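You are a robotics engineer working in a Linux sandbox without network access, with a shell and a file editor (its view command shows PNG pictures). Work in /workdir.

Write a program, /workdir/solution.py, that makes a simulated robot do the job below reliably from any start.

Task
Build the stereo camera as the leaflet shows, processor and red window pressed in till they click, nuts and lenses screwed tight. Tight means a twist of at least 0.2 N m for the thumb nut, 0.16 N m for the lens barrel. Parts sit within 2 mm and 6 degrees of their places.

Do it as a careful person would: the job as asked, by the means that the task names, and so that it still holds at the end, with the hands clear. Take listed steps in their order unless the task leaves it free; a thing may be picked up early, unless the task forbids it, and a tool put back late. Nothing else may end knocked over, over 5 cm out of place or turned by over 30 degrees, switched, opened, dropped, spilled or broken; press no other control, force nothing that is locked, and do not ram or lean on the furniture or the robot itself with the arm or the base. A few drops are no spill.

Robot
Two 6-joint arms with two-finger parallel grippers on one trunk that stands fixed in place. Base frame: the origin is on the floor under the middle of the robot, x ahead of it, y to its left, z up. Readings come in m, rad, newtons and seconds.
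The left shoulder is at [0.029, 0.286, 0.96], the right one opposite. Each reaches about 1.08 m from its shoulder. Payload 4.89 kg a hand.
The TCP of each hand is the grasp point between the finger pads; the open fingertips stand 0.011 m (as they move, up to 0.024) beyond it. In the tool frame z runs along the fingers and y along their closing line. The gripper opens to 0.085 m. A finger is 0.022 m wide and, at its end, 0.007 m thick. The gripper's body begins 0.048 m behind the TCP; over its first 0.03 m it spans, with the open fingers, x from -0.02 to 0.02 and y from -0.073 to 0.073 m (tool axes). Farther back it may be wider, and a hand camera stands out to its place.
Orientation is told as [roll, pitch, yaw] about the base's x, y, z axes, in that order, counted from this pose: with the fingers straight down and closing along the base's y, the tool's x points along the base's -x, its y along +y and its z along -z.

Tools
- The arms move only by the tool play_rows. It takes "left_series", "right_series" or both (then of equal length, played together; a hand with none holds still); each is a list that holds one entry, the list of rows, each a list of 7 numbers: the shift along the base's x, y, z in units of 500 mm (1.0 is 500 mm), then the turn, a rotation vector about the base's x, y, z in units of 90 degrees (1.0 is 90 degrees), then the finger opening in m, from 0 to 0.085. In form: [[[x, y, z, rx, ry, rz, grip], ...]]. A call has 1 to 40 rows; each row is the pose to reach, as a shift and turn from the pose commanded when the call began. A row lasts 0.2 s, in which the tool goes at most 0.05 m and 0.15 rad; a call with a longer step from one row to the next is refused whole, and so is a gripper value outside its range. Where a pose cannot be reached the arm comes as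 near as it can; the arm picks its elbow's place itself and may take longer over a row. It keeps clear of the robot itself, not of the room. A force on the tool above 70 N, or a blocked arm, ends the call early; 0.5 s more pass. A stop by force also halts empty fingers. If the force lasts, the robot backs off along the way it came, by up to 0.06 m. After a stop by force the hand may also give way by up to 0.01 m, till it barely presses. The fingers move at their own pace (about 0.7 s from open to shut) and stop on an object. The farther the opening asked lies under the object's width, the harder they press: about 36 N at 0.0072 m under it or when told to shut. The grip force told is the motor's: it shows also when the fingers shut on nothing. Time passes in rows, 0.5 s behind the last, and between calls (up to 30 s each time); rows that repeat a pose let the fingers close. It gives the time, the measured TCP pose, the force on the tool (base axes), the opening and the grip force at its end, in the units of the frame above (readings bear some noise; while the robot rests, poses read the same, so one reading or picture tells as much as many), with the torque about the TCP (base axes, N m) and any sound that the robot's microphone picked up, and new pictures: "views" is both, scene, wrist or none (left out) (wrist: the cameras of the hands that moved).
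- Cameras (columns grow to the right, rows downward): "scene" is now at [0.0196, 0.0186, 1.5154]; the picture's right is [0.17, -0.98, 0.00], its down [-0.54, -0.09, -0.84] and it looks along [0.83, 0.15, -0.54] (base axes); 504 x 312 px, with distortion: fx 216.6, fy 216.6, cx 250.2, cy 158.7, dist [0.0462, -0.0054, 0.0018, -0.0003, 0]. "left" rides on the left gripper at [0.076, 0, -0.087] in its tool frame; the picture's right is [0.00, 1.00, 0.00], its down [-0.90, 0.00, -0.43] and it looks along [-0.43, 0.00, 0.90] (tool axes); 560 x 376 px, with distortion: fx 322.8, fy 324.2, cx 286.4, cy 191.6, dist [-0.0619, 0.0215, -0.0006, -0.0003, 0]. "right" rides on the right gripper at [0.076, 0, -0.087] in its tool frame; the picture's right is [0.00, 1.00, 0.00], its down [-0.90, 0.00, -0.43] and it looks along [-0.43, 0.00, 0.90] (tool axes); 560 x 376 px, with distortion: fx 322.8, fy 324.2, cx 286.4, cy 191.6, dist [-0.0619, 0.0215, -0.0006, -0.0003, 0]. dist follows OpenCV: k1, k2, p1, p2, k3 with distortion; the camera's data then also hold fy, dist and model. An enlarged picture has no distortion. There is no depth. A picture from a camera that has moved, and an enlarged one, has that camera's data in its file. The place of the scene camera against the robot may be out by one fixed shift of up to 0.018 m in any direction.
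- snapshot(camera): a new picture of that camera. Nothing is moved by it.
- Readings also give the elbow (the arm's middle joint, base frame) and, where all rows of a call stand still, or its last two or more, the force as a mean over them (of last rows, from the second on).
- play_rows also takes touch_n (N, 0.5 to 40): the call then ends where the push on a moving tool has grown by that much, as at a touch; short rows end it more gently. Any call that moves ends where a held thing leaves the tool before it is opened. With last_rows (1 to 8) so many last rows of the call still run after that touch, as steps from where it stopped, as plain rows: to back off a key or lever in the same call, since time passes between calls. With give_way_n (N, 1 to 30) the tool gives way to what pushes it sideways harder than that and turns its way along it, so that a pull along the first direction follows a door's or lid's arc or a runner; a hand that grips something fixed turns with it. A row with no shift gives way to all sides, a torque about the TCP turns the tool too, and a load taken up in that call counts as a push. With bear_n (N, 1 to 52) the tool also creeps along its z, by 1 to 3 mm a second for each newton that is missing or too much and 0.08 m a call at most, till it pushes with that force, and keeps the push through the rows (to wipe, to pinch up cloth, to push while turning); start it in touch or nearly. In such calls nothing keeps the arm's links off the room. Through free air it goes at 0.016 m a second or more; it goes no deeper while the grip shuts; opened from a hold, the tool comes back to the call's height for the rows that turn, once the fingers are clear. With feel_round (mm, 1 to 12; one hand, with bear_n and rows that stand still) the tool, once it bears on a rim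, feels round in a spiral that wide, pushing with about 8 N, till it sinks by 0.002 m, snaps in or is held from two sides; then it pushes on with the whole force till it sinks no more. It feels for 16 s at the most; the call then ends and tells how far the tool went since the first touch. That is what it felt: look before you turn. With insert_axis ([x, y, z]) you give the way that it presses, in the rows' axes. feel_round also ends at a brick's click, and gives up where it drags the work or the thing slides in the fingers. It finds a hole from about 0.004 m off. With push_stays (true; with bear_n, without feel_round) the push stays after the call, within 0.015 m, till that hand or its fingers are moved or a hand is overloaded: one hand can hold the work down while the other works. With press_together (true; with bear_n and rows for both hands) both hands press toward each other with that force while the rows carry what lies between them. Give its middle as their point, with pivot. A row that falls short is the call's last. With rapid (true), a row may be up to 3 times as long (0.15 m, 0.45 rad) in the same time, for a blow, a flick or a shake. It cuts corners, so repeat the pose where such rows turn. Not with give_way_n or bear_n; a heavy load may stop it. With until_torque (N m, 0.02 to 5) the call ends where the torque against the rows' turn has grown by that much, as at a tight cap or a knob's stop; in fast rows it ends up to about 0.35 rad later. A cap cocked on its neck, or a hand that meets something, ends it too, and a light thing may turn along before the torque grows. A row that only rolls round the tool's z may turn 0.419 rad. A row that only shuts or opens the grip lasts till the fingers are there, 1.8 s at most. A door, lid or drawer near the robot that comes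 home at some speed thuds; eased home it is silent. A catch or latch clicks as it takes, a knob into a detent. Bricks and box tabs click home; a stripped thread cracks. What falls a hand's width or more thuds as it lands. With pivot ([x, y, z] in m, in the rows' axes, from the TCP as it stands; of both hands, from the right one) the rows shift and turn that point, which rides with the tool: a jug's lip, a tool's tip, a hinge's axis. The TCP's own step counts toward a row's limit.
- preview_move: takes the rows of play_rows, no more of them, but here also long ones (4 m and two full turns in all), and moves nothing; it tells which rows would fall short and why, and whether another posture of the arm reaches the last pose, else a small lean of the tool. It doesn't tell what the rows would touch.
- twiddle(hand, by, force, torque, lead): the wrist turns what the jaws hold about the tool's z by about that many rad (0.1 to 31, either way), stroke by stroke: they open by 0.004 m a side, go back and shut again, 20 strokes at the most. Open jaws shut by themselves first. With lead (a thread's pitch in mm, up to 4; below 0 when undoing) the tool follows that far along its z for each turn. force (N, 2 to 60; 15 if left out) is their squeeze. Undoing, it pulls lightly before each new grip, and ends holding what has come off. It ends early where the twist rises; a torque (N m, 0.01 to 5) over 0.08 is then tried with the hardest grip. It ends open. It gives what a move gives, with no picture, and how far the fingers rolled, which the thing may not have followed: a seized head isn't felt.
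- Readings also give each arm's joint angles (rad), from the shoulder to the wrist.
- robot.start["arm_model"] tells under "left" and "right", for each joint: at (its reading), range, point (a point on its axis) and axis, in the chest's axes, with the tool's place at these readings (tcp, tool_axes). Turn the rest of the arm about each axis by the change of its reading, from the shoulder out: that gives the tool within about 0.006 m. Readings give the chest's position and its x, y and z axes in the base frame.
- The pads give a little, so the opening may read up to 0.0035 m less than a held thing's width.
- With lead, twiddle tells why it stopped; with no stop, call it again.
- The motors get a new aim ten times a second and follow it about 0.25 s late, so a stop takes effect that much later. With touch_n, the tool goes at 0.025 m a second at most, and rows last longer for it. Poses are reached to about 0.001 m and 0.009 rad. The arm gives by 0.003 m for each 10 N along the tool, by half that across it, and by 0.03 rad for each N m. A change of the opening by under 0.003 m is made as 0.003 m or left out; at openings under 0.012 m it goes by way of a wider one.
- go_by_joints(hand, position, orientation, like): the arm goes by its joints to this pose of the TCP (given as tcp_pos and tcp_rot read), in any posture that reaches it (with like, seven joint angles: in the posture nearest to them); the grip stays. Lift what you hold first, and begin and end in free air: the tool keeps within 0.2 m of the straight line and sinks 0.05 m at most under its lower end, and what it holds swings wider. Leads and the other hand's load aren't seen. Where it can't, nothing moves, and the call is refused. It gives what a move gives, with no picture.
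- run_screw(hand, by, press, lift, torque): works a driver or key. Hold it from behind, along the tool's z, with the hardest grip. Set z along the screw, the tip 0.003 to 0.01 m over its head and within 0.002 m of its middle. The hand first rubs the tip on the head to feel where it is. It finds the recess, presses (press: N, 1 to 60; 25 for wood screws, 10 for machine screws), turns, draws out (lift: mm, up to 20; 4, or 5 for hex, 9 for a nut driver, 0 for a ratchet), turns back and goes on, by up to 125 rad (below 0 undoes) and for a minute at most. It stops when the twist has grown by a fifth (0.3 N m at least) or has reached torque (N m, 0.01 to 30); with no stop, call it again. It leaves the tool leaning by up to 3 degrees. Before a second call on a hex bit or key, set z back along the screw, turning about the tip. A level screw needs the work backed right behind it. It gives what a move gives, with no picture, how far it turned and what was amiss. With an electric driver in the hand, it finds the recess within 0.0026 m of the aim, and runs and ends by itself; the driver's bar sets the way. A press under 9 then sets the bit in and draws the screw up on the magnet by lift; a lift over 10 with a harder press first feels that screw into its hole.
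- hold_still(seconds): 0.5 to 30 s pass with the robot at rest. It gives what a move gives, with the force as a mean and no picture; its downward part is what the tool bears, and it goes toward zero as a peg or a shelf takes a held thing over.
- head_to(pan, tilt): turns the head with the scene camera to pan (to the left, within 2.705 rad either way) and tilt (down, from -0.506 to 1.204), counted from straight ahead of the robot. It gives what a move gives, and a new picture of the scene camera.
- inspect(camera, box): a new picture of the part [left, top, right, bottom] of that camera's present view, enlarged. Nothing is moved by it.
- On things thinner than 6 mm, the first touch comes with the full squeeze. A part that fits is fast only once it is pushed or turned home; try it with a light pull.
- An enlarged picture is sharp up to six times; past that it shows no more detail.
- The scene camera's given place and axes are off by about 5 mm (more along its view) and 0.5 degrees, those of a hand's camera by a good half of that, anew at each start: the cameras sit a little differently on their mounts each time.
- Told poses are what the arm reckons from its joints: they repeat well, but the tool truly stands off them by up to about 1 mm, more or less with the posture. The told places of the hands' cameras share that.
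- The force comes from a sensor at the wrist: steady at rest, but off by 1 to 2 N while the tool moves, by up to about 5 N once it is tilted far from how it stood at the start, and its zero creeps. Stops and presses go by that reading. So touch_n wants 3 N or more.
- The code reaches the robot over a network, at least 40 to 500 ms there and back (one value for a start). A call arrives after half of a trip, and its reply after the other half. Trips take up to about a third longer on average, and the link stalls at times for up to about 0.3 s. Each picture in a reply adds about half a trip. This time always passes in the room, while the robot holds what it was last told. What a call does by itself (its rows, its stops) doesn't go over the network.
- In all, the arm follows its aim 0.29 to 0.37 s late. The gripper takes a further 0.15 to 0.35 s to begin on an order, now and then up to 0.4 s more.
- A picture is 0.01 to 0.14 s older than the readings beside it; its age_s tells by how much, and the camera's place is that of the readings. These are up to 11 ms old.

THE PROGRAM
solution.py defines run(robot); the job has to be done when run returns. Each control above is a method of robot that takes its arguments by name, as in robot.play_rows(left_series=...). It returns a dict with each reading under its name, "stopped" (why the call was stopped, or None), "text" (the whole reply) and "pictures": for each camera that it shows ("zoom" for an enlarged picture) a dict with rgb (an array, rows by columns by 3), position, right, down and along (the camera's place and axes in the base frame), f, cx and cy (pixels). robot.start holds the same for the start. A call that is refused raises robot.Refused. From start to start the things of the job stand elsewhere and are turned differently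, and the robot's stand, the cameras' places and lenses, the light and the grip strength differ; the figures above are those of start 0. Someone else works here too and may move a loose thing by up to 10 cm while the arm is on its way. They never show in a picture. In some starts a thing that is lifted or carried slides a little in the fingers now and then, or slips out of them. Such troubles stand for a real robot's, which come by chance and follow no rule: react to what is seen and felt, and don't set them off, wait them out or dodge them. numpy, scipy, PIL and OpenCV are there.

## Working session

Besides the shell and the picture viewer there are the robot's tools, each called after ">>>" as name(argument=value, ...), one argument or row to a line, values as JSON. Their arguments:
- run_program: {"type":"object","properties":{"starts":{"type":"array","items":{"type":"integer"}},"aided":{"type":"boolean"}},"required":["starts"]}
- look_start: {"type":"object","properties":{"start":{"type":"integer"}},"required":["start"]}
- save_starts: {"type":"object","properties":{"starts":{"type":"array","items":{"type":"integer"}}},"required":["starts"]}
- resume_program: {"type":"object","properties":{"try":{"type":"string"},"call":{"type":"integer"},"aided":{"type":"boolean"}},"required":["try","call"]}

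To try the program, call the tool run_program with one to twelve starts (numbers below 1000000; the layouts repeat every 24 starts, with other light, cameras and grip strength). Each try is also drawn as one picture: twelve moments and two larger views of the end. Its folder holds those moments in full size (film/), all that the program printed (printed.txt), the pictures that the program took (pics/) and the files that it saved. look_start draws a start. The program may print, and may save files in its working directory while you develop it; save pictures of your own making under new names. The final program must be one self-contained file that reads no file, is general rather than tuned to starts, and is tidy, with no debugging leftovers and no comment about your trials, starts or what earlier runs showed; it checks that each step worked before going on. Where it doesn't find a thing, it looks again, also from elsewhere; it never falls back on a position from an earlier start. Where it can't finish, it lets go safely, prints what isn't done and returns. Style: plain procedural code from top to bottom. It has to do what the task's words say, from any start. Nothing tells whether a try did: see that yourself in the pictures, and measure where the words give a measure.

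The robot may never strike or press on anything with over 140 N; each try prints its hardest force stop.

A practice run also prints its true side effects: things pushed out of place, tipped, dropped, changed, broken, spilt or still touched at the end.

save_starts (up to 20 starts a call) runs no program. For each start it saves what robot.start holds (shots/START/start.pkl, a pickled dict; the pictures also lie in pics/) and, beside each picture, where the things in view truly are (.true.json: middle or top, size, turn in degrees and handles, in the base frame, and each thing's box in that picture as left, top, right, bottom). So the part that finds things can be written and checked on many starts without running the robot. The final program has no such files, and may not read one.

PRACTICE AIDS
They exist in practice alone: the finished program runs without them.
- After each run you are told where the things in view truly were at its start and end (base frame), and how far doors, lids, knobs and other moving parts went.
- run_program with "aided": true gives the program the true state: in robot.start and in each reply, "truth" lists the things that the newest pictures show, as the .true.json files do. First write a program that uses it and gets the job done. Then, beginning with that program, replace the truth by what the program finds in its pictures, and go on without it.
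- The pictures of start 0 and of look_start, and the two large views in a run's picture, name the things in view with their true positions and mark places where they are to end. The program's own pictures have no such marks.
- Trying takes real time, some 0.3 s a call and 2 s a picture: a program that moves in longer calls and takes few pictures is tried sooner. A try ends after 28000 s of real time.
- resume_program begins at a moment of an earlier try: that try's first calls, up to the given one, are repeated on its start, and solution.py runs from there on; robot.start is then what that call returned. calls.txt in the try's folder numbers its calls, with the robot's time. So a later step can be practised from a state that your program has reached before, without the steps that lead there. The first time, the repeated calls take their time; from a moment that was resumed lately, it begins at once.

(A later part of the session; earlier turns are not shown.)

>>> run_program(
  starts=[0,3,4,5,6,7,8,10,11],
  aided=true,
)

```text
start 0: the program ran to its end; ended at 929 s after 458 calls; force stops 0; side effects: none; picture: runs/031_start0/film.png
truly, at the start (base frame, m): back plate middle [0.843, 0.052, 0.752], turned -71.0 degrees; sensor board middle [0.708, 0.435, 0.747], turned 56.0 degrees; filter cell middle [0.609, 0.216, 0.747], turned 58.0 degrees; sensor board middle [0.803, -0.385, 0.747], turned -24.0 degrees; filter cell middle [0.737, -0.379, 0.747], turned -157.0 degrees; dot projector middle [0.911, -0.151, 0.752], turned -105.0 degrees; front cover middle [0.698, 0.088, 0.757], turned -102.0 degrees; processor module middle [0.805, 0.389, 0.749], turned 160.0 degrees; thumb nut middle [0.701, -0.217, 0.747], turned -169.0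 degrees; projector window middle [0.774, -0.156, 0.748], turned 9.0 degrees; lens barrel middle [0.919, 0.301, 0.756], turned -31.0 degrees; lens barrel middle [0.984, -0.024, 0.756], turned 130.0 degrees
truly, at the end (base frame, m): back plate middle [0.843, 0.052, 0.752], turned -71.0 degrees; sensor board middle [0.825, 0.105, 0.759], turned -71.0 degrees; filter cell middle [0.861, 0.001, 0.768], turned 51.0 degrees; filter cell middle [0.825, 0.104, 0.768], turned -137.0 degrees; dot projector middle [0.849, 0.035, 0.762], turned -26.0 degrees; front cover middle [0.843, 0.052, 0.767], turned -71.0 degrees; processor module middle [0.837, 0.07, 0.762], turned 109.0 degrees; thumb nut middle [0.806, 0.159, 0.762], turned -33.0 degrees; thumb nut middle [0.88, -0.055, 0.762], turned -178.0 degrees; projector window middle [0.849, 0.035, 0.786], turned -18.0 degrees; lens barrel middle [0.919, 0.301, 0.756], turned -31.0 degrees; lens barrel middle [0.984, -0.024, 0.756], turned 130.0 degrees
Setback: the processor has slid in the fingers
Setback: the processor slipped out of the fingers
Setback: the thumb nut is not where it was
Setback: neither hand can get at the lens barrel or its place
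Setback: neither hand can get at the lens barrel or its place
Setback: neither hand can get at the lens barrel or its place
Setback: neither hand can get at the lens barrel or its place
Setback: neither hand can get at the lens barrel or its place
Setback: neither hand can get at the lens barrel or its place
Setback: neither hand can get at the lens barrel or its place
Setback: neither hand can get at the lens barrel or its place
Not done: lens barrel, lens barrel

start 3: the program ran to its end; ended at 1196 s after 537 calls; force stops 0; side effects: none; picture: runs/031_start3/film.png
truly, at the start (base frame, m): back plate middle [0.795, 0.145, 0.752], turned -90.0 degrees; sensor board middle [0.677, 0.44, 0.747], turned 17.0 degrees; filter cell middle [0.989, 0.306, 0.747], turned -62.0 degrees; sensor board middle [0.691, 0.167, 0.747], turned 3.0 degrees; filter cell middle [0.711, 0.027, 0.747], turned -72.0 degrees; dot projector middle [0.765, -0.109, 0.752], turned -92.0 degrees; front cover middle [0.949, 0.121, 0.757], turned 91.0 degrees; processor module middle [0.859, 0.23, 0.749], turned -12.0 degrees; thumb nut middle [0.763, 0.432, 0.747], turned -146.0 degrees; thumb nut middle [0.679, 0.088, 0.747], turned -37.0 degrees; projector window middle [0.877, -0.073, 0.748], turned -173.0 degrees; lens barrel middle [0.747, 0.506, 0.756], turned 140.0 degrees; lens barrel middle [0.771, -0.179, 0.756], turned 130.0 degrees
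truly, at the end (base frame, m): back plate middle [0.798, 0.145, 0.752], turned -94.0 degrees; sensor board middle [0.794, 0.09, 0.759], turned -94.0 degrees; filter cell middle [0.802, 0.2, 0.768], turned -65.0 degrees; sensor board middle [0.802, 0.2, 0.759], turned -94.0 degrees; filter cell middle [0.795, 0.09, 0.768], turned -91.0 degrees; dot projector middle [0.797, 0.127, 0.762], turned -156.0 degrees; front cover middle [0.798, 0.144, 0.767], turned -94.0 degrees; processor module middle [0.799, 0.164, 0.762], turned -94.0 degrees; thumb nut middle [0.806, 0.258, 0.762], turned -179.0 degrees; thumb nut middle [0.79, 0.032, 0.762], turned -101.0 degrees; projector window middle [0.797, 0.126, 0.786], turned 137.0 degrees; lens barrel middle [0.794, 0.09, 0.796], turned 112.0 degrees; lens barrel middle [0.802, 0.199, 0.796], turned 164.0 degrees
The stereo camera is built.

start 4: the program ran to its end; ended at 978 s after 512 calls; force stops 0; side effects: none; picture: runs/031_start4/film.png
truly, at the start (base frame, m): back plate middle [0.798, 0.115, 0.752], turned -96.0 degrees; sensor board middle [0.689, 0.239, 0.747], turned 164.0 degrees; filter cell middle [0.724, 0.182, 0.747], turned 113.0 degrees; sensor board middle [0.658, -0.148, 0.747], turned -152.0 degrees; filter cell middle [0.892, -0.193, 0.747], turned -105.0 degrees; dot projector middle [0.617, 0.035, 0.752], turned -36.0 degrees; front cover middle [0.919, 0.263, 0.757], turned 77.0 degrees; processor module middle [0.632, 0.467, 0.749], turned 15.0 degrees; thumb nut middle [0.737, 0.302, 0.747], turned 31.0 degrees; thumb nut middle [0.737, -0.152, 0.747], turned -162.0 degrees; projector window middle [0.784, -0.105, 0.748], turned 137.0 degrees; lens barrel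 middle [0.798, 0.306, 0.756], turned 54.0 degrees; lens barrel middle [0.922, 0.01, 0.756], turned 143.0 degrees
truly, at the end (base frame, m): back plate middle [0.798, 0.115, 0.752], turned -100.0 degrees; sensor board middle [0.788, 0.061, 0.759], turned 80.0 degrees; filter cell middle [0.788, 0.061, 0.768], turned 72.0 degrees; dot projector middle [0.795, 0.097, 0.762], turned -106.0 degrees; front cover middle [0.798, 0.115, 0.767], turned -100.0 degrees; processor module middle [0.801, 0.134, 0.762], turned 80.0 degrees; thumb nut middle [0.817, 0.226, 0.762], turned 5.0 degrees; thumb nut middle [0.779, 0.003, 0.762], turned -147.0 degrees; projector window middle [0.795, 0.097, 0.786], turned 83.0 degrees; lens barrel middle [0.789, 0.061, 0.796], turned 47.0 degrees; lens barrel middle [0.807, 0.169, 0.796], turned 155.0 degrees
The stereo camera is built.

start 5: the program ran to its end; ended at 981 s after 534 calls; force stops 0; side effects: none; picture: runs/031_start5/film.png
truly, at the start (base frame, m): back plate middle [0.819, 0.032, 0.752], turned 104.0 degrees; sensor board middle [0.775, 0.216, 0.747], turned -73.0 degrees; filter cell middle [0.716, 0.177, 0.747], turned -149.0 degrees; sensor board middle [0.661, 0.078, 0.747], turned -149.0 degrees; filter cell middle [0.698, -0.11, 0.747], turned -167.0 degrees; dot projector middle [0.705, -0.238, 0.752], turned -163.0 degrees; front cover middle [0.951, 0.183, 0.757], turned -102.0 degrees; processor module middle [0.659, 0.164, 0.749], turned 31.0 degrees; thumb nut middle [0.647, 0.236, 0.747], turned -47.0 degrees; thumb nut middle [0.801, -0.259, 0.747], turned -161.0 degrees; projector window middle [0.653, -0.035, 0.748], turned 174.0 degrees; lens barrel middle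 [0.83, 0.372, 0.756], turned 98.0 degrees; lens barrel middle [0.837, -0.169, 0.756], turned -30.0 degrees
truly, at the end (base frame, m): back plate middle [0.816, 0.032, 0.752], turned 100.0 degrees; sensor board middle [0.806, 0.086, 0.759], turned -80.0 degrees; filter cell middle [0.806, 0.086, 0.768], turned -169.0 degrees; sensor board middle [0.826, -0.023, 0.759], turned 100.0 degrees; filter cell middle [0.825, -0.023, 0.768], turned -171.0 degrees; front cover middle [0.816, 0.032, 0.767], turned 100.0 degrees; processor module middle [0.819, 0.013, 0.762], turned 100.0 degrees; thumb nut middle [0.796, 0.143, 0.762], turned -118.0 degrees; thumb nut middle [0.836, -0.079, 0.762], turned -168.0 degrees; projector window middle [0.813, 0.049, 0.786], turned 140.0 degrees; lens barrel middle [0.807, 0.086, 0.796], turned 86.0 degrees; lens barrel middle [0.826, -0.022, 0.796], turned -29.0 degrees; wooden sleeve middle [0.815, 0.645, 0.808], turned -90.0 degrees
Setback: the front cover has slid in the fingers
Setback: the front cover slipped out of the fingers
The stereo camera is built.

start 6: the program ran to its end; ended at 897 s after 492 calls; force stops 0; side effects: none; picture: runs/031_start6/film.png
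truly, at the start (base frame, m): back plate middle [0.783, 0.018, 0.752], turned -88.0 degrees; sensor board middle [0.651, 0.042, 0.747], turned 81.0 degrees; filter cell middle [0.679, -0.034, 0.747], turned 136.0 degrees; sensor board middle [0.905, -0.154, 0.747], turned -175.0 degrees; filter cell middle [0.64, -0.336, 0.747], turned -24.0 degrees; dot projector middle [0.902, -0.246, 0.752], turned 157.0 degrees; front cover middle [0.924, 0.094, 0.757], turned 102.0 degrees; processor module middle [0.661, 0.202, 0.749], turned 20.0 degrees; thumb nut middle [0.783, 0.342, 0.747], turned 54.0 degrees; thumb nut middle [0.683, -0.246, 0.747], turned 68.0 degrees; projector window middle [0.651, -0.156, 0.748], turned 137.0 degrees; lens barrel middle [0.916, 0.268, 0.756], turned -84.0 degrees; lens barrel middle [0.748, -0.191, 0.756], turned -23.0 degrees
truly, at the end (base frame, m): back plate middle [0.782, 0.017, 0.752], turned -92.0 degrees; sensor board middle [0.78, -0.038, 0.759], turned 88.0 degrees; filter cell middle [0.779, -0.038, 0.768], turned 118.0 degrees; dot projector middle [0.782, -0.001, 0.762], turned -131.0 degrees; front cover middle [0.783, 0.017, 0.767], turned -92.0 degrees; processor module middle [0.783, 0.036, 0.762], turned 88.0 degrees; thumb nut middle [0.787, 0.13, 0.762], turned 35.0 degrees; thumb nut middle [0.778, -0.096, 0.762], turned 105.0 degrees; projector window middle [0.782, -0.002, 0.787], turned -164.0 degrees; lens barrel middle [0.785, 0.072, 0.796], turned -95.0 degrees; lens barrel middle [0.781, -0.038, 0.796], turned -18.0 degrees
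The stereo camera is built.

start 7: the program ran to its end; ended at 603 s after 379 calls; force stops 0; side effects: none; picture: runs/031_start7/film.png
truly, at the start (base frame, m): back plate middle [0.728, 0.208, 0.752], turned -179.0 degrees; sensor board middle [0.738, 0.369, 0.747], turned -111.0 degrees; filter cell middle [0.74, 0.109, 0.747], turned 162.0 degrees; sensor board middle [0.698, -0.272, 0.747], turned 66.0 degrees; filter cell middle [0.646, 0.06, 0.747], turned -109.0 degrees; dot projector middle [0.713, -0.116, 0.752], turned -82.0 degrees; front cover middle [0.915, 0.145, 0.757], turned -90.0 degrees; processor module middle [0.864, 0.31, 0.749], turned 118.0 degrees; thumb nut middle [0.79, 0.045, 0.747], turned 95.0 degrees; thumb nut middle [0.853, 0.099, 0.747], turned -170.0 degrees; projector window middle [0.781, -0.162, 0.748], turned 100.0 degrees; lens barrel middle [1.018, 0.104, 0.756], turned 47.0 degrees; lens barrel middle [0.926, -0.053, 0.756], turned -30.0 degrees
truly, at the end (base frame, m): back plate middle [0.727, 0.208, 0.752], turned -179.0 degrees; sensor board middle [0.672, 0.207, 0.759], turned -179.0 degrees; filter cell middle [0.74, 0.109, 0.747], turned 162.0 degrees; sensor board middle [0.815, 0.19, 0.758], turned 172.0 degrees; filter cell middle [0.646, 0.06, 0.747], turned -109.0 degrees; dot projector middle [0.709, 0.208, 0.762], turned -66.0 degrees; front cover middle [0.879, 0.059, 0.757], turned 60.0 degrees; processor module middle [0.746, 0.208, 0.762], turned -179.0 degrees; thumb nut middle [0.79, 0.043, 0.747], turned 94.0 degrees; thumb nut middle [0.795, 0.066, 0.754], turned 155.0 degrees; projector window middle [0.781, -0.162, 0.748], turned 100.0 degrees; lens barrel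 middle [1.018, 0.104, 0.756], turned 47.0 degrees; lens barrel middle [0.926, -0.053, 0.756], turned -30.0 degrees
Setback: the processor slipped out of the fingers
Setback: the sensor board slipped out of the fingers
Setback: no sensor board is to be seen
Setback: the thumb nut is not where it was
Setback: neither hand can get at the sensor board or its place
Setback: neither hand can get at the sensor board or its place
Setback: the thumb nut slipped out of the fingers
Setback: neither hand can get at the sensor board or its place
Setback: neither hand can get at the sensor board or its place
Not done: sensor board, filter cell, filter cell, front cover, thumb nut, thumb nut, red window, lens barrel, lens barrel

start 8: the program ran to its end; ended at 1103 s after 514 calls; force stops 0; side effects: none; picture: runs/031_start8/film.png
truly, at the start (base frame, m): back plate middle [0.792, 0.06, 0.752], turned 88.0 degrees; sensor board middle [0.796, 0.305, 0.747], turned 91.0 degrees; filter cell middle [0.782, 0.248, 0.747], turned -80.0 degrees; sensor board middle [0.712, 0.049, 0.747], turned -76.0 degrees; filter cell middle [0.932, -0.122, 0.747], turned 160.0 degrees; dot projector middle [0.761, -0.113, 0.752], turned -24.0 degrees; front cover middle [0.965, 0.091, 0.757], turned -69.0 degrees; processor module middle [0.897, 0.28, 0.749], turned 116.0 degrees; thumb nut middle [0.86, 0.164, 0.747], turned 69.0 degrees; thumb nut middle [0.873, -0.124, 0.747], turned -145.0 degrees; projector window middle [0.818, -0.293, 0.748], turned 47.0 degrees; lens barrel middle [0.77, 0.416, 0.756], turned 31.0 degrees; lens barrel middle [0.714, -0.063, 0.756], turned 150.0 degrees
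truly, at the end (base frame, m): back plate middle [0.79, 0.058, 0.752], turned 72.0 degrees; sensor board middle [0.772, 0.006, 0.759], turned 72.0 degrees; filter cell middle [0.808, 0.111, 0.768], turned -143.0 degrees; sensor board middle [0.807, 0.111, 0.759], turned -108.0 degrees; dot projector middle [0.795, 0.075, 0.762], turned 18.0 degrees; front cover middle [0.79, 0.058, 0.767], turned 72.0 degrees; processor module middle [0.784, 0.04, 0.762], turned 72.0 degrees; thumb nut middle [0.825, 0.166, 0.762], turned 33.0 degrees; thumb nut middle [0.754, -0.049, 0.762], turned -138.0 degrees; projector window middle [0.795, 0.075, 0.786], turned 105.0 degrees; lens barrel middle [0.807, 0.11, 0.796], turned -14.0 degrees; lens barrel middle [0.773, 0.005, 0.796], turned 155.0 degrees
The stereo camera is built.

start 10: the program ran to its end; ended at 866 s after 455 calls; force stops 0; side effects: none; picture: runs/031_start10/film.png
truly, at the start (base frame, m): back plate middle [0.815, 0.171, 0.752], turned -79.0 degrees; sensor board middle [0.634, 0.364, 0.747], turned 169.0 degrees; filter cell middle [0.928, 0.246, 0.747], turned -26.0 degrees; sensor board middle [0.919, -0.203, 0.747], turned -161.0 degrees; filter cell middle [0.642, 0.025, 0.747], turned 67.0 degrees; dot projector middle [0.762, -0.289, 0.752], turned -68.0 degrees; front cover middle [0.996, -0.021, 0.757], turned 92.0 degrees; processor module middle [0.685, 0.128, 0.749], turned 140.0 degrees; thumb nut middle [0.932, 0.161, 0.747], turned -136.0 degrees; thumb nut middle [0.793, -0.135, 0.747], turned -124.0 degrees; projector window middle [0.914, 0.018, 0.748], turned 9.0 degrees; lens barrel middle [0.795, 0.458, 0.756], turned -75.0 degrees; lens barrel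 middle [0.772, -0.01, 0.756], turned 162.0 degrees
truly, at the end (base frame, m): back plate middle [0.816, 0.173, 0.752], turned -80.0 degrees; sensor board middle [0.825, 0.119, 0.759], turned 101.0 degrees; filter cell middle [0.806, 0.227, 0.768], turned -30.0 degrees; filter cell middle [0.825, 0.119, 0.768], turned 63.0 degrees; front cover middle [0.816, 0.173, 0.767], turned -79.0 degrees; processor module middle [0.812, 0.191, 0.762], turned 100.0 degrees; thumb nut middle [0.836, 0.061, 0.762], turned 165.0 degrees; thumb nut middle [0.777, -0.044, 0.747], turned 137.0 degrees; projector window middle [0.914, 0.018, 0.748], turned 9.0 degrees; lens barrel middle [0.795, 0.458, 0.756], turned -75.0 degrees; lens barrel middle [0.772, -0.01, 0.756], turned 162.0 degrees
Setback: the front cover has slid in the fingers
Setback: the thumb nut slipped out of the fingers
Setback: the thumb nut is not where it was
Setback: the thumb nut is not where it was
Setback: the thumb nut is not where it was
Setback: the thumb nut is not where it was
Setback: the thumb nut is not where it was
Setback: the thumb nut is not where it was
Setback: the thumb nut is not where it was
Not done: thumb nut, red window, lens barrel, lens barrel

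start 11: the program ran to its end; ended at 1043 s after 525 calls; force stops 0; side effects: none; picture: runs/031_start11/film.png
truly, at the start (base frame, m): back plate middle [0.817, 0.009, 0.752], turned 95.0 degrees; sensor board middle [0.648, 0.089, 0.747], turned 161.0 degrees; filter cell middle [0.632, 0.245, 0.747], turned 123.0 degrees; sensor board middle [0.807, -0.234, 0.747], turned 165.0 degrees; filter cell middle [0.639, -0.307, 0.747], turned 171.0 degrees; dot projector middle [0.637, -0.382, 0.752], turned -58.0 degrees; front cover middle [0.916, -0.102, 0.757], turned -89.0 degrees; processor module middle [0.718, 0.299, 0.749], turned -140.0 degrees; thumb nut middle [0.773, 0.249, 0.747], turned -78.0 degrees; thumb nut middle [0.743, -0.066, 0.747], turned 20.0 degrees; lens barrel middle [0.855, 0.218, 0.756], turned 178.0 degrees; lens barrel middle [0.788, -0.432, 0.756], turned 107.0 degrees
truly, at the end (base frame, m): back plate middle [0.817, 0.01, 0.752], turned 93.0 degrees; sensor board middle [0.814, 0.065, 0.759], turned 94.0 degrees; filter cell middle [0.814, 0.065, 0.768], turned 81.0 degrees; sensor board middle [0.821, -0.045, 0.759], turned 93.0 degrees; front cover middle [0.817, 0.01, 0.767], turned 93.0 degrees; processor module middle [0.819, -0.009, 0.762], turned -87.0 degrees; thumb nut middle [0.811, 0.122, 0.762], turned -153.0 degrees; thumb nut middle [0.824, -0.103, 0.762], turned -5.0 degrees; projector window middle [0.816, 0.028, 0.786], turned -30.0 degrees; lens barrel middle [0.814, 0.064, 0.796], turned 176.0 degrees; lens barrel middle [0.821, -0.045, 0.796], turned 148.0 degrees; wooden sleeve middle [0.815, 0.645, 0.808], turned -90.0 degrees
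Setback: the processor is not where it was
Setback: the filter cell slipped out of the fingers
The stereo camera is built.
```

```bash
cd /workdir && ls && wc -l src/*.py dev/*.py && ls runs | tail -20
```

```text
dev
mos.py
pics
runs
shots
solution.py
src
src_old1
start0
trace.txt
   103 src/00_head.py
   179 src/10_models.py
    88 src/20_vision.py
   120 src/30_arm.py
   108 src/40_look.py
    85 src/45_survey.py
   171 src/50_plan.py
    94 src/60_handle.py
   261 src/70_build.py
     2 dev/b_survey.py
    53 dev/b_torque.py
    14 dev/b_torque2.py
    13 dev/b_win.py
   150 dev/core.py
    96 dev/dbg.py
    37 dev/e1.py
    70 dev/e2.py
    26 dev/e3.py
    39 dev/e4.py
    59 dev/g_finger.py
    74 dev/g_fit.py
    18 dev/g_parts.py
    57 dev/g_plate.py
    28 dev/g_plate2.py
    40 dev/lib0.py
    12 dev/mk.py
    16 dev/mont.py
    12 dev/off.py
    15 dev/ortho.py
    27 dev/t_fit.py
    19 dev/t_proc.py
     9 dev/vs.py
   185 dev/x1.py
    17 dev/x1a.py
    20 dev/x1b.py
    13 dev/x2.py
  2330 total
024_start1
024_start8
024_start9
025_start2
025_start8
025_start9
026_start2
027_start2
028_start2
029_start2
030_start2
031_start0
031_start10
031_start11
031_start3
031_start4
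031_start5
031_start6
031_start7
031_start8
```

```bash
cd /workdir && cat src/00_head.py src/10_models.py src/20_vision.py
```

```text
"""Builds the stereo camera of the leaflet.

Lengths are in mm, angles in rad, and a pose is a 4 x 4 matrix in the robot's base frame.
"""
from functools import cache

import cv2
import numpy as np
from numpy import pi
from numpy.linalg import inv, norm
from scipy.ndimage import gaussian_filter1d
from scipy.spatial.transform import Rotation

X, Y, Z = np.eye(3)
DOWN = np.diag([-1.0, 1.0, -1.0, 1.0])
SIDES = {"left": 1, "right": -1}
TABLE = 740

bench = {}      # the robot, its newest readings and what is known of the table
hands = {}      # for each hand: its camera, the opening asked of it and what it holds
things = []     # the parts that were found: kind, pose and, once built in, the seat on the back plate


class Setback(Exception):
    """A step did not go as it should."""


# ---------------------------------------------------------------- Geometry

def frame(shift=(0, 0, 0), turn=(0, 0, 0)):
    pose = np.eye(4)
    pose[:3, :3] = Rotation.from_rotvec(turn).as_matrix()
    pose[:3, 3] = shift
    return pose


def carry(pose, points):
    return np.asarray(points, float) @ pose[:3, :3].T + pose[:3, 3]


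def twist(pose):
    """The shift and the rotation vector of a pose."""
    return np.r_[pose[:3, 3], Rotation.from_matrix(pose[:3, :3]).as_rotvec()]


def raised(pose, height):
    return frame(height * Z) @ pose


def yaw_of(pose):
    return np.arctan2(pose[1, 0], pose[0, 0])


def upright(pose, height):
    """The same place and yaw, but level and at this height."""
    return frame((*pose[:2, 3], height), yaw_of(pose) * Z)


def wrap(angle):
    return (angle + pi) % (2 * pi) - pi


def grid(spans, step):
    """The points of a grid that reaches so far to either side along each axis."""
    axes = [step * np.arange(-(span // step), span // step + 1) for span in spans]
    return np.stack(np.meshgrid(*axes), -1).reshape(-1, len(spans))


def block(sx, sy, low, high, at=(0, 0), radius=0):
    """An upright convex solid, as the planes that bound it: a box, grown sideways by a radius."""
    angles = np.arange(16) * pi / 8
    normals = np.column_stack([np.cos(angles), np.sin(angles)])
    reach = np.abs(normals) @ [sx / 2, sy / 2] + radius + normals @ at
    walls = np.column_stack([normals, np.zeros(16), -reach])
    return np.vstack([walls, [0, 0, 1, -high], [0, 0, -1, low]])


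def drum(radius, low, high, at=(0, 0)):
    return block(0, 0, low, high, at, radius)


def posed(solids, pose, grow=0):
    """The solids in a pose, with their walls moved out by grow; their ends only ever move in."""
    solids = np.asarray(solids) @ inv(pose)
    solids[..., 3] -= np.r_[np.full(16, grow), min(grow, 0), min(grow, 0)]
    return solids


def heights_over(solids, points):
    """For each solid, plane and point: how far the point lies outside the plane."""
    return solids[..., :3] @ points.T + solids[..., 3:]


def hidden(points, eye, solids):
    """Which points the solids hide from the eye."""
    start = heights_over(solids, points)
    change = heights_over(solids, eye[None]) - start
    crossing = -start / np.where(np.abs(change) < 1e-9, 1e-9, change)
    enter = np.where(change <= -1e-9, crossing, 0).max(1)
    leave = np.where(change > -1e-9, crossing, 1).min(1)
    return (enter < leave).any(0)


# ---------------------------------------------------------------- What the parts look like
# An edge is sampled as rows of five vectors: the point, the edge's direction, the way out of the
# part, the way it has to face the camera to be seen, and the tint that is stronger inside than outside.

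LIGHT = np.ones(3) / 3
DARK = -LIGHT
RED = np.array([1, -1, 0])
GOLD = np.array([0.7, 0.3, -1])
GREEN = np.array([-1, 1.5, -0.7])
BLUE = np.array([-1, -0.2, 1.1])
PURPLE = np.array([0.4, -1.1, 0.6])
VIOLET = np.array([-0.3, -0.9, 1])
GREY = np.array([1.2, -1.4, 0.5])
REDDER, GREENER, BLUER = np.eye(3)
NEAR, FAR = 1, -1


def ring(radius, z, tint, at=(0, 0), side=0, hole=False):
    count = int(np.clip(5 * radius, 20, 60))
    angles = (np.arange(count) + 0.5) * 2 * pi / count
    radial = np.column_stack([np.cos(angles), np.sin(angles), np.zeros(count)])
    out = -radial if hole else radial
    return np.stack([radial * radius + [*at, z], np.cross(Z, radial), out, side * out, np.tile(tint, (count, 1))], 1)


def line(start, end, out, tint, side=0, step=2.0):
    start, end = np.array(start, float), np.array(end, float)
    length = norm(end - start)
    count = max(2, round(length / step))
    points = start + np.outer((np.arange(count) + 0.5) / count, end - start)
    vectors = (end - start) / length, out, side * out, tint
    return np.stack([points, *(np.tile(vector, (count, 1)) for vector in vectors)], 1)


def rectangle(sx, sy, z, tint, at=(0, 0), side=0, step=2.0, trim=1.0):
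    lines = []
    for out, along, across, length in ((X, Y, sx, sy), (-X, Y, sx, sy), (Y, X, sy, sx), (-Y, X, sy, sx)):
        middle, half = [*at, z] + out * across / 2, along * (length / 2 - trim)
        lines.append(line(middle - half, middle + half, out, tint, side, step))
    return np.concatenate(lines)


def plate_edges():
    edges = [rectangle(257.7, 57, 9, GREY, step=4, trim=3),
             ring(10.48, 17.2, DARK, (18, 0), FAR), ring(10.48, 10, DARK, (18, 0), NEAR),
             rectangle(18, 32, 11.25, DARK, (-19, 0), FAR), rectangle(18, 32, 10, DARK, (-19, 0), NEAR)]
    for s in (1, -1):
        edges += [rectangle(30.3, 30.3, 11.1, VIOLET, (55 * s, 0), FAR, trim=3),
                  rectangle(30.3, 30.3, 10, DARK, (55 * s, 0), NEAR, trim=3)]
        for z, side in ((10, NEAR), (16.35, FAR)):
            edges += [line((13.7 * s - 19, -10, z), (13.7 * s - 19, 10, z), s * X, DARK, side),
                      line((-24, 21.7 * s, z), (-14, 21.7 * s, z), s * Y, DARK, side)]
    return edges


def plate_solids():
    solids = [block(258, 58, 0, 9), drum(10.5, 9, 17.2, (18, 0))]
    for s in (1, -1):
        solids += [drum(3, 9, 24, (113 * s, 0)), block(2.2, 23, 9, 16.3, (12.6 * s - 19, 0)),
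                   block(13, 2.2, 9, 16.3, (-19, 20.6 * s))]
        solids += [drum(1.5, 9, 18, (x + 16.5 * s, 16.5 * s)) for x in (55, -55)]
    return solids


def processor_edges():
    edges = [rectangle(22, 37.8, z, PURPLE, side=side, step=1.3) for z, side in ((1.6, FAR), (0, NEAR))]
    for s in (1, -1):
        edges.append(line((7.84 * s, -11, 18.15), (7.84 * s, 11, 18.15), s * X, PURPLE, FAR))
        edges += [line((fin - 0.4, 13 * s, 18.15), (fin + 0.4, 13 * s, 18.15), s * Y, PURPLE, FAR)
                  for fin in 3.57 * np.arange(-2, 3)]
    return edges


def cover_edges():
    edges = [rectangle(160.2, 53.4, 27.9, BLUE, side=FAR, step=5, trim=4),
             rectangle(159.2, 52.3, 0, BLUE, side=NEAR, step=5, trim=4)]
    for x, outer, inner, top in ((55, 16.74, 12.6, 34.5), (-55, 16.74, 12.6, 34.5), (18, 10.94, 7.18, 31.5)):
        edges += [ring(outer, top, REDDER, (x, 0)), ring(inner, top - 0.6, REDDER, (x, 0), NEAR, hole=True),
                  ring(inner + 0.4, top, REDDER, (x, 0), FAR, hole=True)]
    for s in (1, -1):
        edges.append(ring(3.53, 4.3, BLUER, (113 * s, 0), hole=True))
        for z, side in ((4.3, FAR), (0, NEAR)):
            edges.append(line((127 * s, -12, z), (127 * s, 12, z), s * X, BLUE, side))
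            edges += [line((90 * s, 13.9 * t, z), (125 * s, 13.9 * t, z), t * Y, BLUE, side, 3) for t in (1, -1)]
    return edges


def part(name, edges, solids, radius, height, period, width, grip_at, grip_yaws=np.arange(24) * pi / 12):
    """The period is the turn after which the part is the same again: 0 for a round one. It is held
    across its width, with the fingertips at the height grip_at and the tool at one of the yaws."""
    return {"name": name, "edges": np.concatenate(edges), "solids": np.array(solids), "radius": radius,
            "height": height, "period": period, "width": width, "grip_at": grip_at, "grip_yaws": grip_yaws}


PARTS = {
    "plate": part("back plate", plate_edges(), plate_solids(), 132, 24, 2 * pi, 58, 2, (0, pi)),
    "processor": part("processor", processor_edges(), [block(22, 38, 0, 1.6), block(16, 26, 0, 18)],
                      22, 18.5, pi, 16, 7.5, (pi / 2, -pi / 2)),
    "projector": part("dot projector",
                      [ring(7.07, 22.5, GOLD, side=FAR), ring(6.98, 0.2, GOLD, side=NEAR),
                       ring(3.97, 24.1, GOLD, hole=True)],
                      [drum(7, 0, 24)], 7, 24, 0, 14, 10),
    "board": part("sensor board",
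                  [rectangle(40.63, 40.63, 1.6, GREEN, side=FAR), rectangle(40.83, 40.83, 0, GREEN, side=NEAR),
                   ring(12.5, 13.1, -GREENER, side=FAR), ring(12.5, 1.6, -GREENER, side=NEAR),
                   ring(3.1, 1.65, RED, (16.53, 16.53)), ring(3.1, 1.65, RED, (-16.53, -16.53))],
                  [block(41, 41, 0, 1.6), drum(12.5, 0, 13.4)], 29, 13.6, pi, 25, 4),
    "filter": part("filter cell",
                   [ring(9.06, 12.75, RED, side=FAR), ring(8.96, 0.56, RED, side=NEAR),
                    ring(6.55, 13.4, RED, hole=True)],
                   [drum(9, 0, 13.5)], 9, 14, 0, 18, 7),
    "cover": part("front cover", cover_edges(),
                  [block(160, 54, 0, 28.5), block(254, 28, 0, 4.3), drum(16.7, 0, 34.5, (55, 0)),
                   drum(16.7, 0, 34.5, (-55, 0)), drum(11, 0, 31.5, (18, 0))],
                  128, 35, 2 * pi, 54, 6, (0, pi)),
    "nut": part("thumb nut",
                [ring(12.24, 15.18, GREY, side=FAR), ring(12.82, 14.8, GREY, side=NEAR),
                 ring(3.49, 15, LIGHT, side=FAR, hole=True), ring(3.49, 14.6, LIGHT, side=NEAR, hole=True)],
                [drum(8, 0, 5), drum(12.8, 5, 14.8)], 13, 15, 0, 25.5, 4),
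    "window": part("red window",
                   [ring(11.03, 14.3, RED, side=FAR), ring(11, 3.82, RED, side=NEAR), ring(6.98, 16.1, RED, hole=True)],
                   [drum(7, 0, 4), drum(11, 4, 15)], 11, 16, 0, 22, 7),
    "lens": part("lens barrel",
                 [ring(15.4, 32.7, DARK, side=FAR), ring(15.96, 6, DARK, side=NEAR),
                  ring(15.73, 28.95, LIGHT, side=NEAR), ring(15.73, 30.45, DARK, side=NEAR)],
                 [drum(12.5, 0, 6), drum(16, 6, 27), drum(15.4, 6, 32.7)], 16.5, 33, 0, 32.6, 17.5),
}


# The leaflet's steps. For each: the part, its place along the back plate, and heights above the table of its
# underside: where it clears what it goes into, under which it has found its way in, where it comes to
# rest, and where it is home.
STEPS = [dict(zip(("kind", "x", "over", "entered", "rest", "home"), step)) for step in (
    ("processor", -19, 19.5, 15.2, 13.1, 12),
    ("projector", 18, 20.5, 14.5, 10, 10),
    ("board", 55, 21, 16, 12, 12),
    ("board", -55, 21, 16, 12, 12),
    ("filter", 55, 28.5, 23.3, 21.1, 21.1),
    ("filter", -55, 28.5, 23.3, 21.1, 21.1),
    ("cover", 0, 38, 20, 10, 10),
    ("nut", 113, 27, 22.8, 21.3, 14.3),
    ("nut", -113, 27, 22.8, 21.3, 14.3),
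    ("window", 18, 45, 41, 39, 37.9),
    ("lens", 55, 47.5, 43.8, 42.5, 38.5),
    ("lens", -55, 47.5, 43.8, 42.5, 38.5))]
PRESSED = {"processor": 18.4, "window": 15.7}     # the height of the face to press on
SCREWED = {"nut": 0.2, "lens": 0.16}            # the twist that counts as tight, in N m
PITCH = 1


def tip_reach(opening):
    """How far the fingertips stand beyond the TCP."""
    return np.interp(opening, [20, 40, 60, 72, 85], [24.2, 22.6, 19.0, 15.7, 10.95])


def finger_edges(opening):
    tip, inner = tip_reach(opening), opening / 2
    edges = []
    for s in (1, -1):
        edges += [line((10.95, s * (inner + 1.55), tip - 36), (10.95, s * (inner + 1.55), tip - 8), -s * Y, LIGHT),
                  line((10.95, s * (inner + 6.58), tip - 33), (10.95, s * (inner + 6.58), tip - 13), s * Y, LIGHT),
                  line((-10.95, s * inner, tip - 36), (-10.95, s * inner, tip - 8), -s * Y, DARK),
                  line((-4, s * inner, tip), (4, s * inner, tip), -s * Y, DARK, step=1.3),
                  line((9.5, s * (inner + 1.5), tip - 1.28), (9.5, s * (inner + 5.8), tip - 1.28), Z, DARK, step=0.5),
                  line((10.95, s * (inner + 2.2), tip - 37.4), (10.95, s * (inner + 5.8), tip - 37.4), -Z, LIGHT,
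                       step=0.7)]
    return np.concatenate(edges)


def finger_boxes(opening):
    """The fingers and their knuckles, as boxes from corner to corner in the tool's frame."""
    tip, inner = tip_reach(opening), opening / 2
    return [((-width, s * inner, tip - back), (width, s * (inner + thick), tip - front))
            for width, thick, front, back in ((11, 6.5, 0, 6.5), (11, 13, 6.5, 38), (14, 27, 38, 65)) for s in (1, -1)]


BODY_BOXES = [((-20, -73, -78), (20, 73, -48)), ((-45, -45, -200), (45, 45, -78)), ((40, -30, -130), (100, 30, -72))]


# ---------------------------------------------------------------- Measuring a part by its edges

def project(view, points):
    """Where points show in a view, and how far off they are."""
    seen = carry(inv(view["pose"]), points)
    depth = np.maximum(seen[..., 2], 1.0)
    return view["centre"] + view["f"] * seen[..., :2] / depth[..., None], depth


def sample(image, at):
    return cv2.remap(image, at.astype(np.float32), None, cv2.INTER_LINEAR, borderMode=cv2.BORDER_REPLICATE)


def outline(edges, pose, view):
    """Where the edges show in a view, and the outward normal of each there."""
    at, along, out = (project(view, carry(pose, edges[:, 0] + step))[0]
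                      for step in (0, 0.1 * edges[:, 1], 0.1 * edges[:, 2]))
    normal = (along - at)[:, ::-1] * [1, -1]
    normal *= (np.sign(np.sum(normal * (out - at), 1)) / (norm(normal, axis=1) + 1e-12))[:, None]
    return at, normal


def in_sight(edges, pose, view, solids):
    """The edges that face the camera, lie in the picture and are not behind one of the solids."""
    points, eye = carry(pose, edges[:, 0]), view["pose"][:3, 3]
    rays = (eye - points) @ pose[:3, :3]
    facing = np.sum(edges[:, 3] * rays, 1) > 0.03 * norm(rays, axis=1)
    at = project(view, points)[0]
    inside = np.all((at > 6) & (at < np.array(view["image"].shape[1::-1]) - 7), 1)
    return edges[(facing | ~edges[:, 3].any(1)) & inside & ~hidden(points, eye, solids)]


def search(sights, poses, shifts, grain):
    """Of these poses, each moved by each shift, the one whose edges agree best with the views."""
    scores = np.tile(-0.3 * norm(shifts, axis=1), (len(poses), 1))
    for view, edges in sights:
        scale = view["f"] / project(view, carry(poses[0], edges[:, 0].mean(0)))[1]
        image = cv2.GaussianBlur(view["image"], (0, 0), max(0.4 * grain * scale, 0.3))
        for score, pose in zip(scores, poses):
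            across = outline(edges, pose, view)[1] * max(0.7 * grain * scale, 1)
            at = project(view, carry(pose, edges[:, 0]) + shifts[:, None])[0]
            contrast = sample(image, at - across) - sample(image, at + across)
            score += np.tanh(np.einsum("snc,nc->sn", contrast, edges[:, 4]) / 25).sum(1)
    best_pose, best_shift = np.unravel_index(scores.argmax(), scores.shape)
    return frame(shifts[best_shift]) @ poses[best_pose]


def match(view, edges, pose, reach):
    """Looks across each edge for its step in the picture: gives the points, their pixels and their normals."""
    at, normal = outline(edges, pose, view)
    span = reach * view["f"] / np.median(project(view, carry(pose, edges[:, 0]))[1])
    steps = 0.5 * np.arange(-int(2 * span) - 5, int(2 * span) + 6)
    profiles = np.einsum("nsc,nc->ns", sample(view["image"], at[:, None] + steps[:, None] * normal[:, None]),
                         edges[:, 4])
    slope = -8 * gaussian_filter1d(profiles, 2.0, axis=1, order=1, mode="nearest")
    before, here, after = slope[:, :-2], slope[:, 1:-1], slope[:, 2:]
    merit = np.where((here >= before) & (here > after), here, 0) * np.exp(-0.5 * (steps[1:-1] / (0.8 * span + 1)) ** 2)
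    offset = steps[1:-1] + 0.25 * (before - after) / np.minimum(before - 2 * here + after, -1e-9)
    offset = np.take_along_axis(offset, merit.argmax(1)[:, None], 1)
    found = merit.max(1) > 3
    return edges[found, 0], (at + offset * normal)[found], normal[found]


def fit(sights, pose, slack, prior):
    """Fits the pose to the views, within the slack (three shifts, three turns) of the prior one.
    Gives the pose and the share of the edges that were found where it puts them."""
    slack = np.array(slack, float)
    pixel = max(project(view, pose[:3, 3])[1] / view["f"] for view, _ in sights)
    tolerance = max(0.3, 0.9 * pixel)
    for reach in tolerance * np.array([5, 3.3, 2, 1.3]):
        matches = [(view, *match(view, edges, pose, reach)) for view, edges in sights]
        for _ in range(4):
            slopes, misses = [], []
            for view, points, pixels, normals in matches:
                to_camera = inv(view["pose"]) @ pose
                seen = carry(to_camera, points)
                ray = seen[:, :2] / seen[:, 2:]
                misses.append(np.sum((ray - (pixels - view["centre"]) / view["f"]) * normals, 1) * seen[:, 2])
                push = np.column_stack([normals, -np.sum(normals * ray, 1)]) @ to_camera[:3, :3]
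                slopes.append(np.hstack([push, np.cross(points, push)]))
            slopes, misses = np.concatenate(slopes), np.concatenate(misses)
            weighted = slopes.T / (tolerance * (1 + (misses / max(reach / 4, 0.3)) ** 2)) ** 2
            step = np.linalg.solve(weighted @ slopes + np.diag(slack ** -2),
                                   -weighted @ misses - twist(inv(prior) @ pose) / slack ** 2)
            pose = pose @ frame(step[:3], step[3:])
    return pose, np.sum(np.abs(misses) < tolerance) / sum(len(edges) for _, edges in sights)
```

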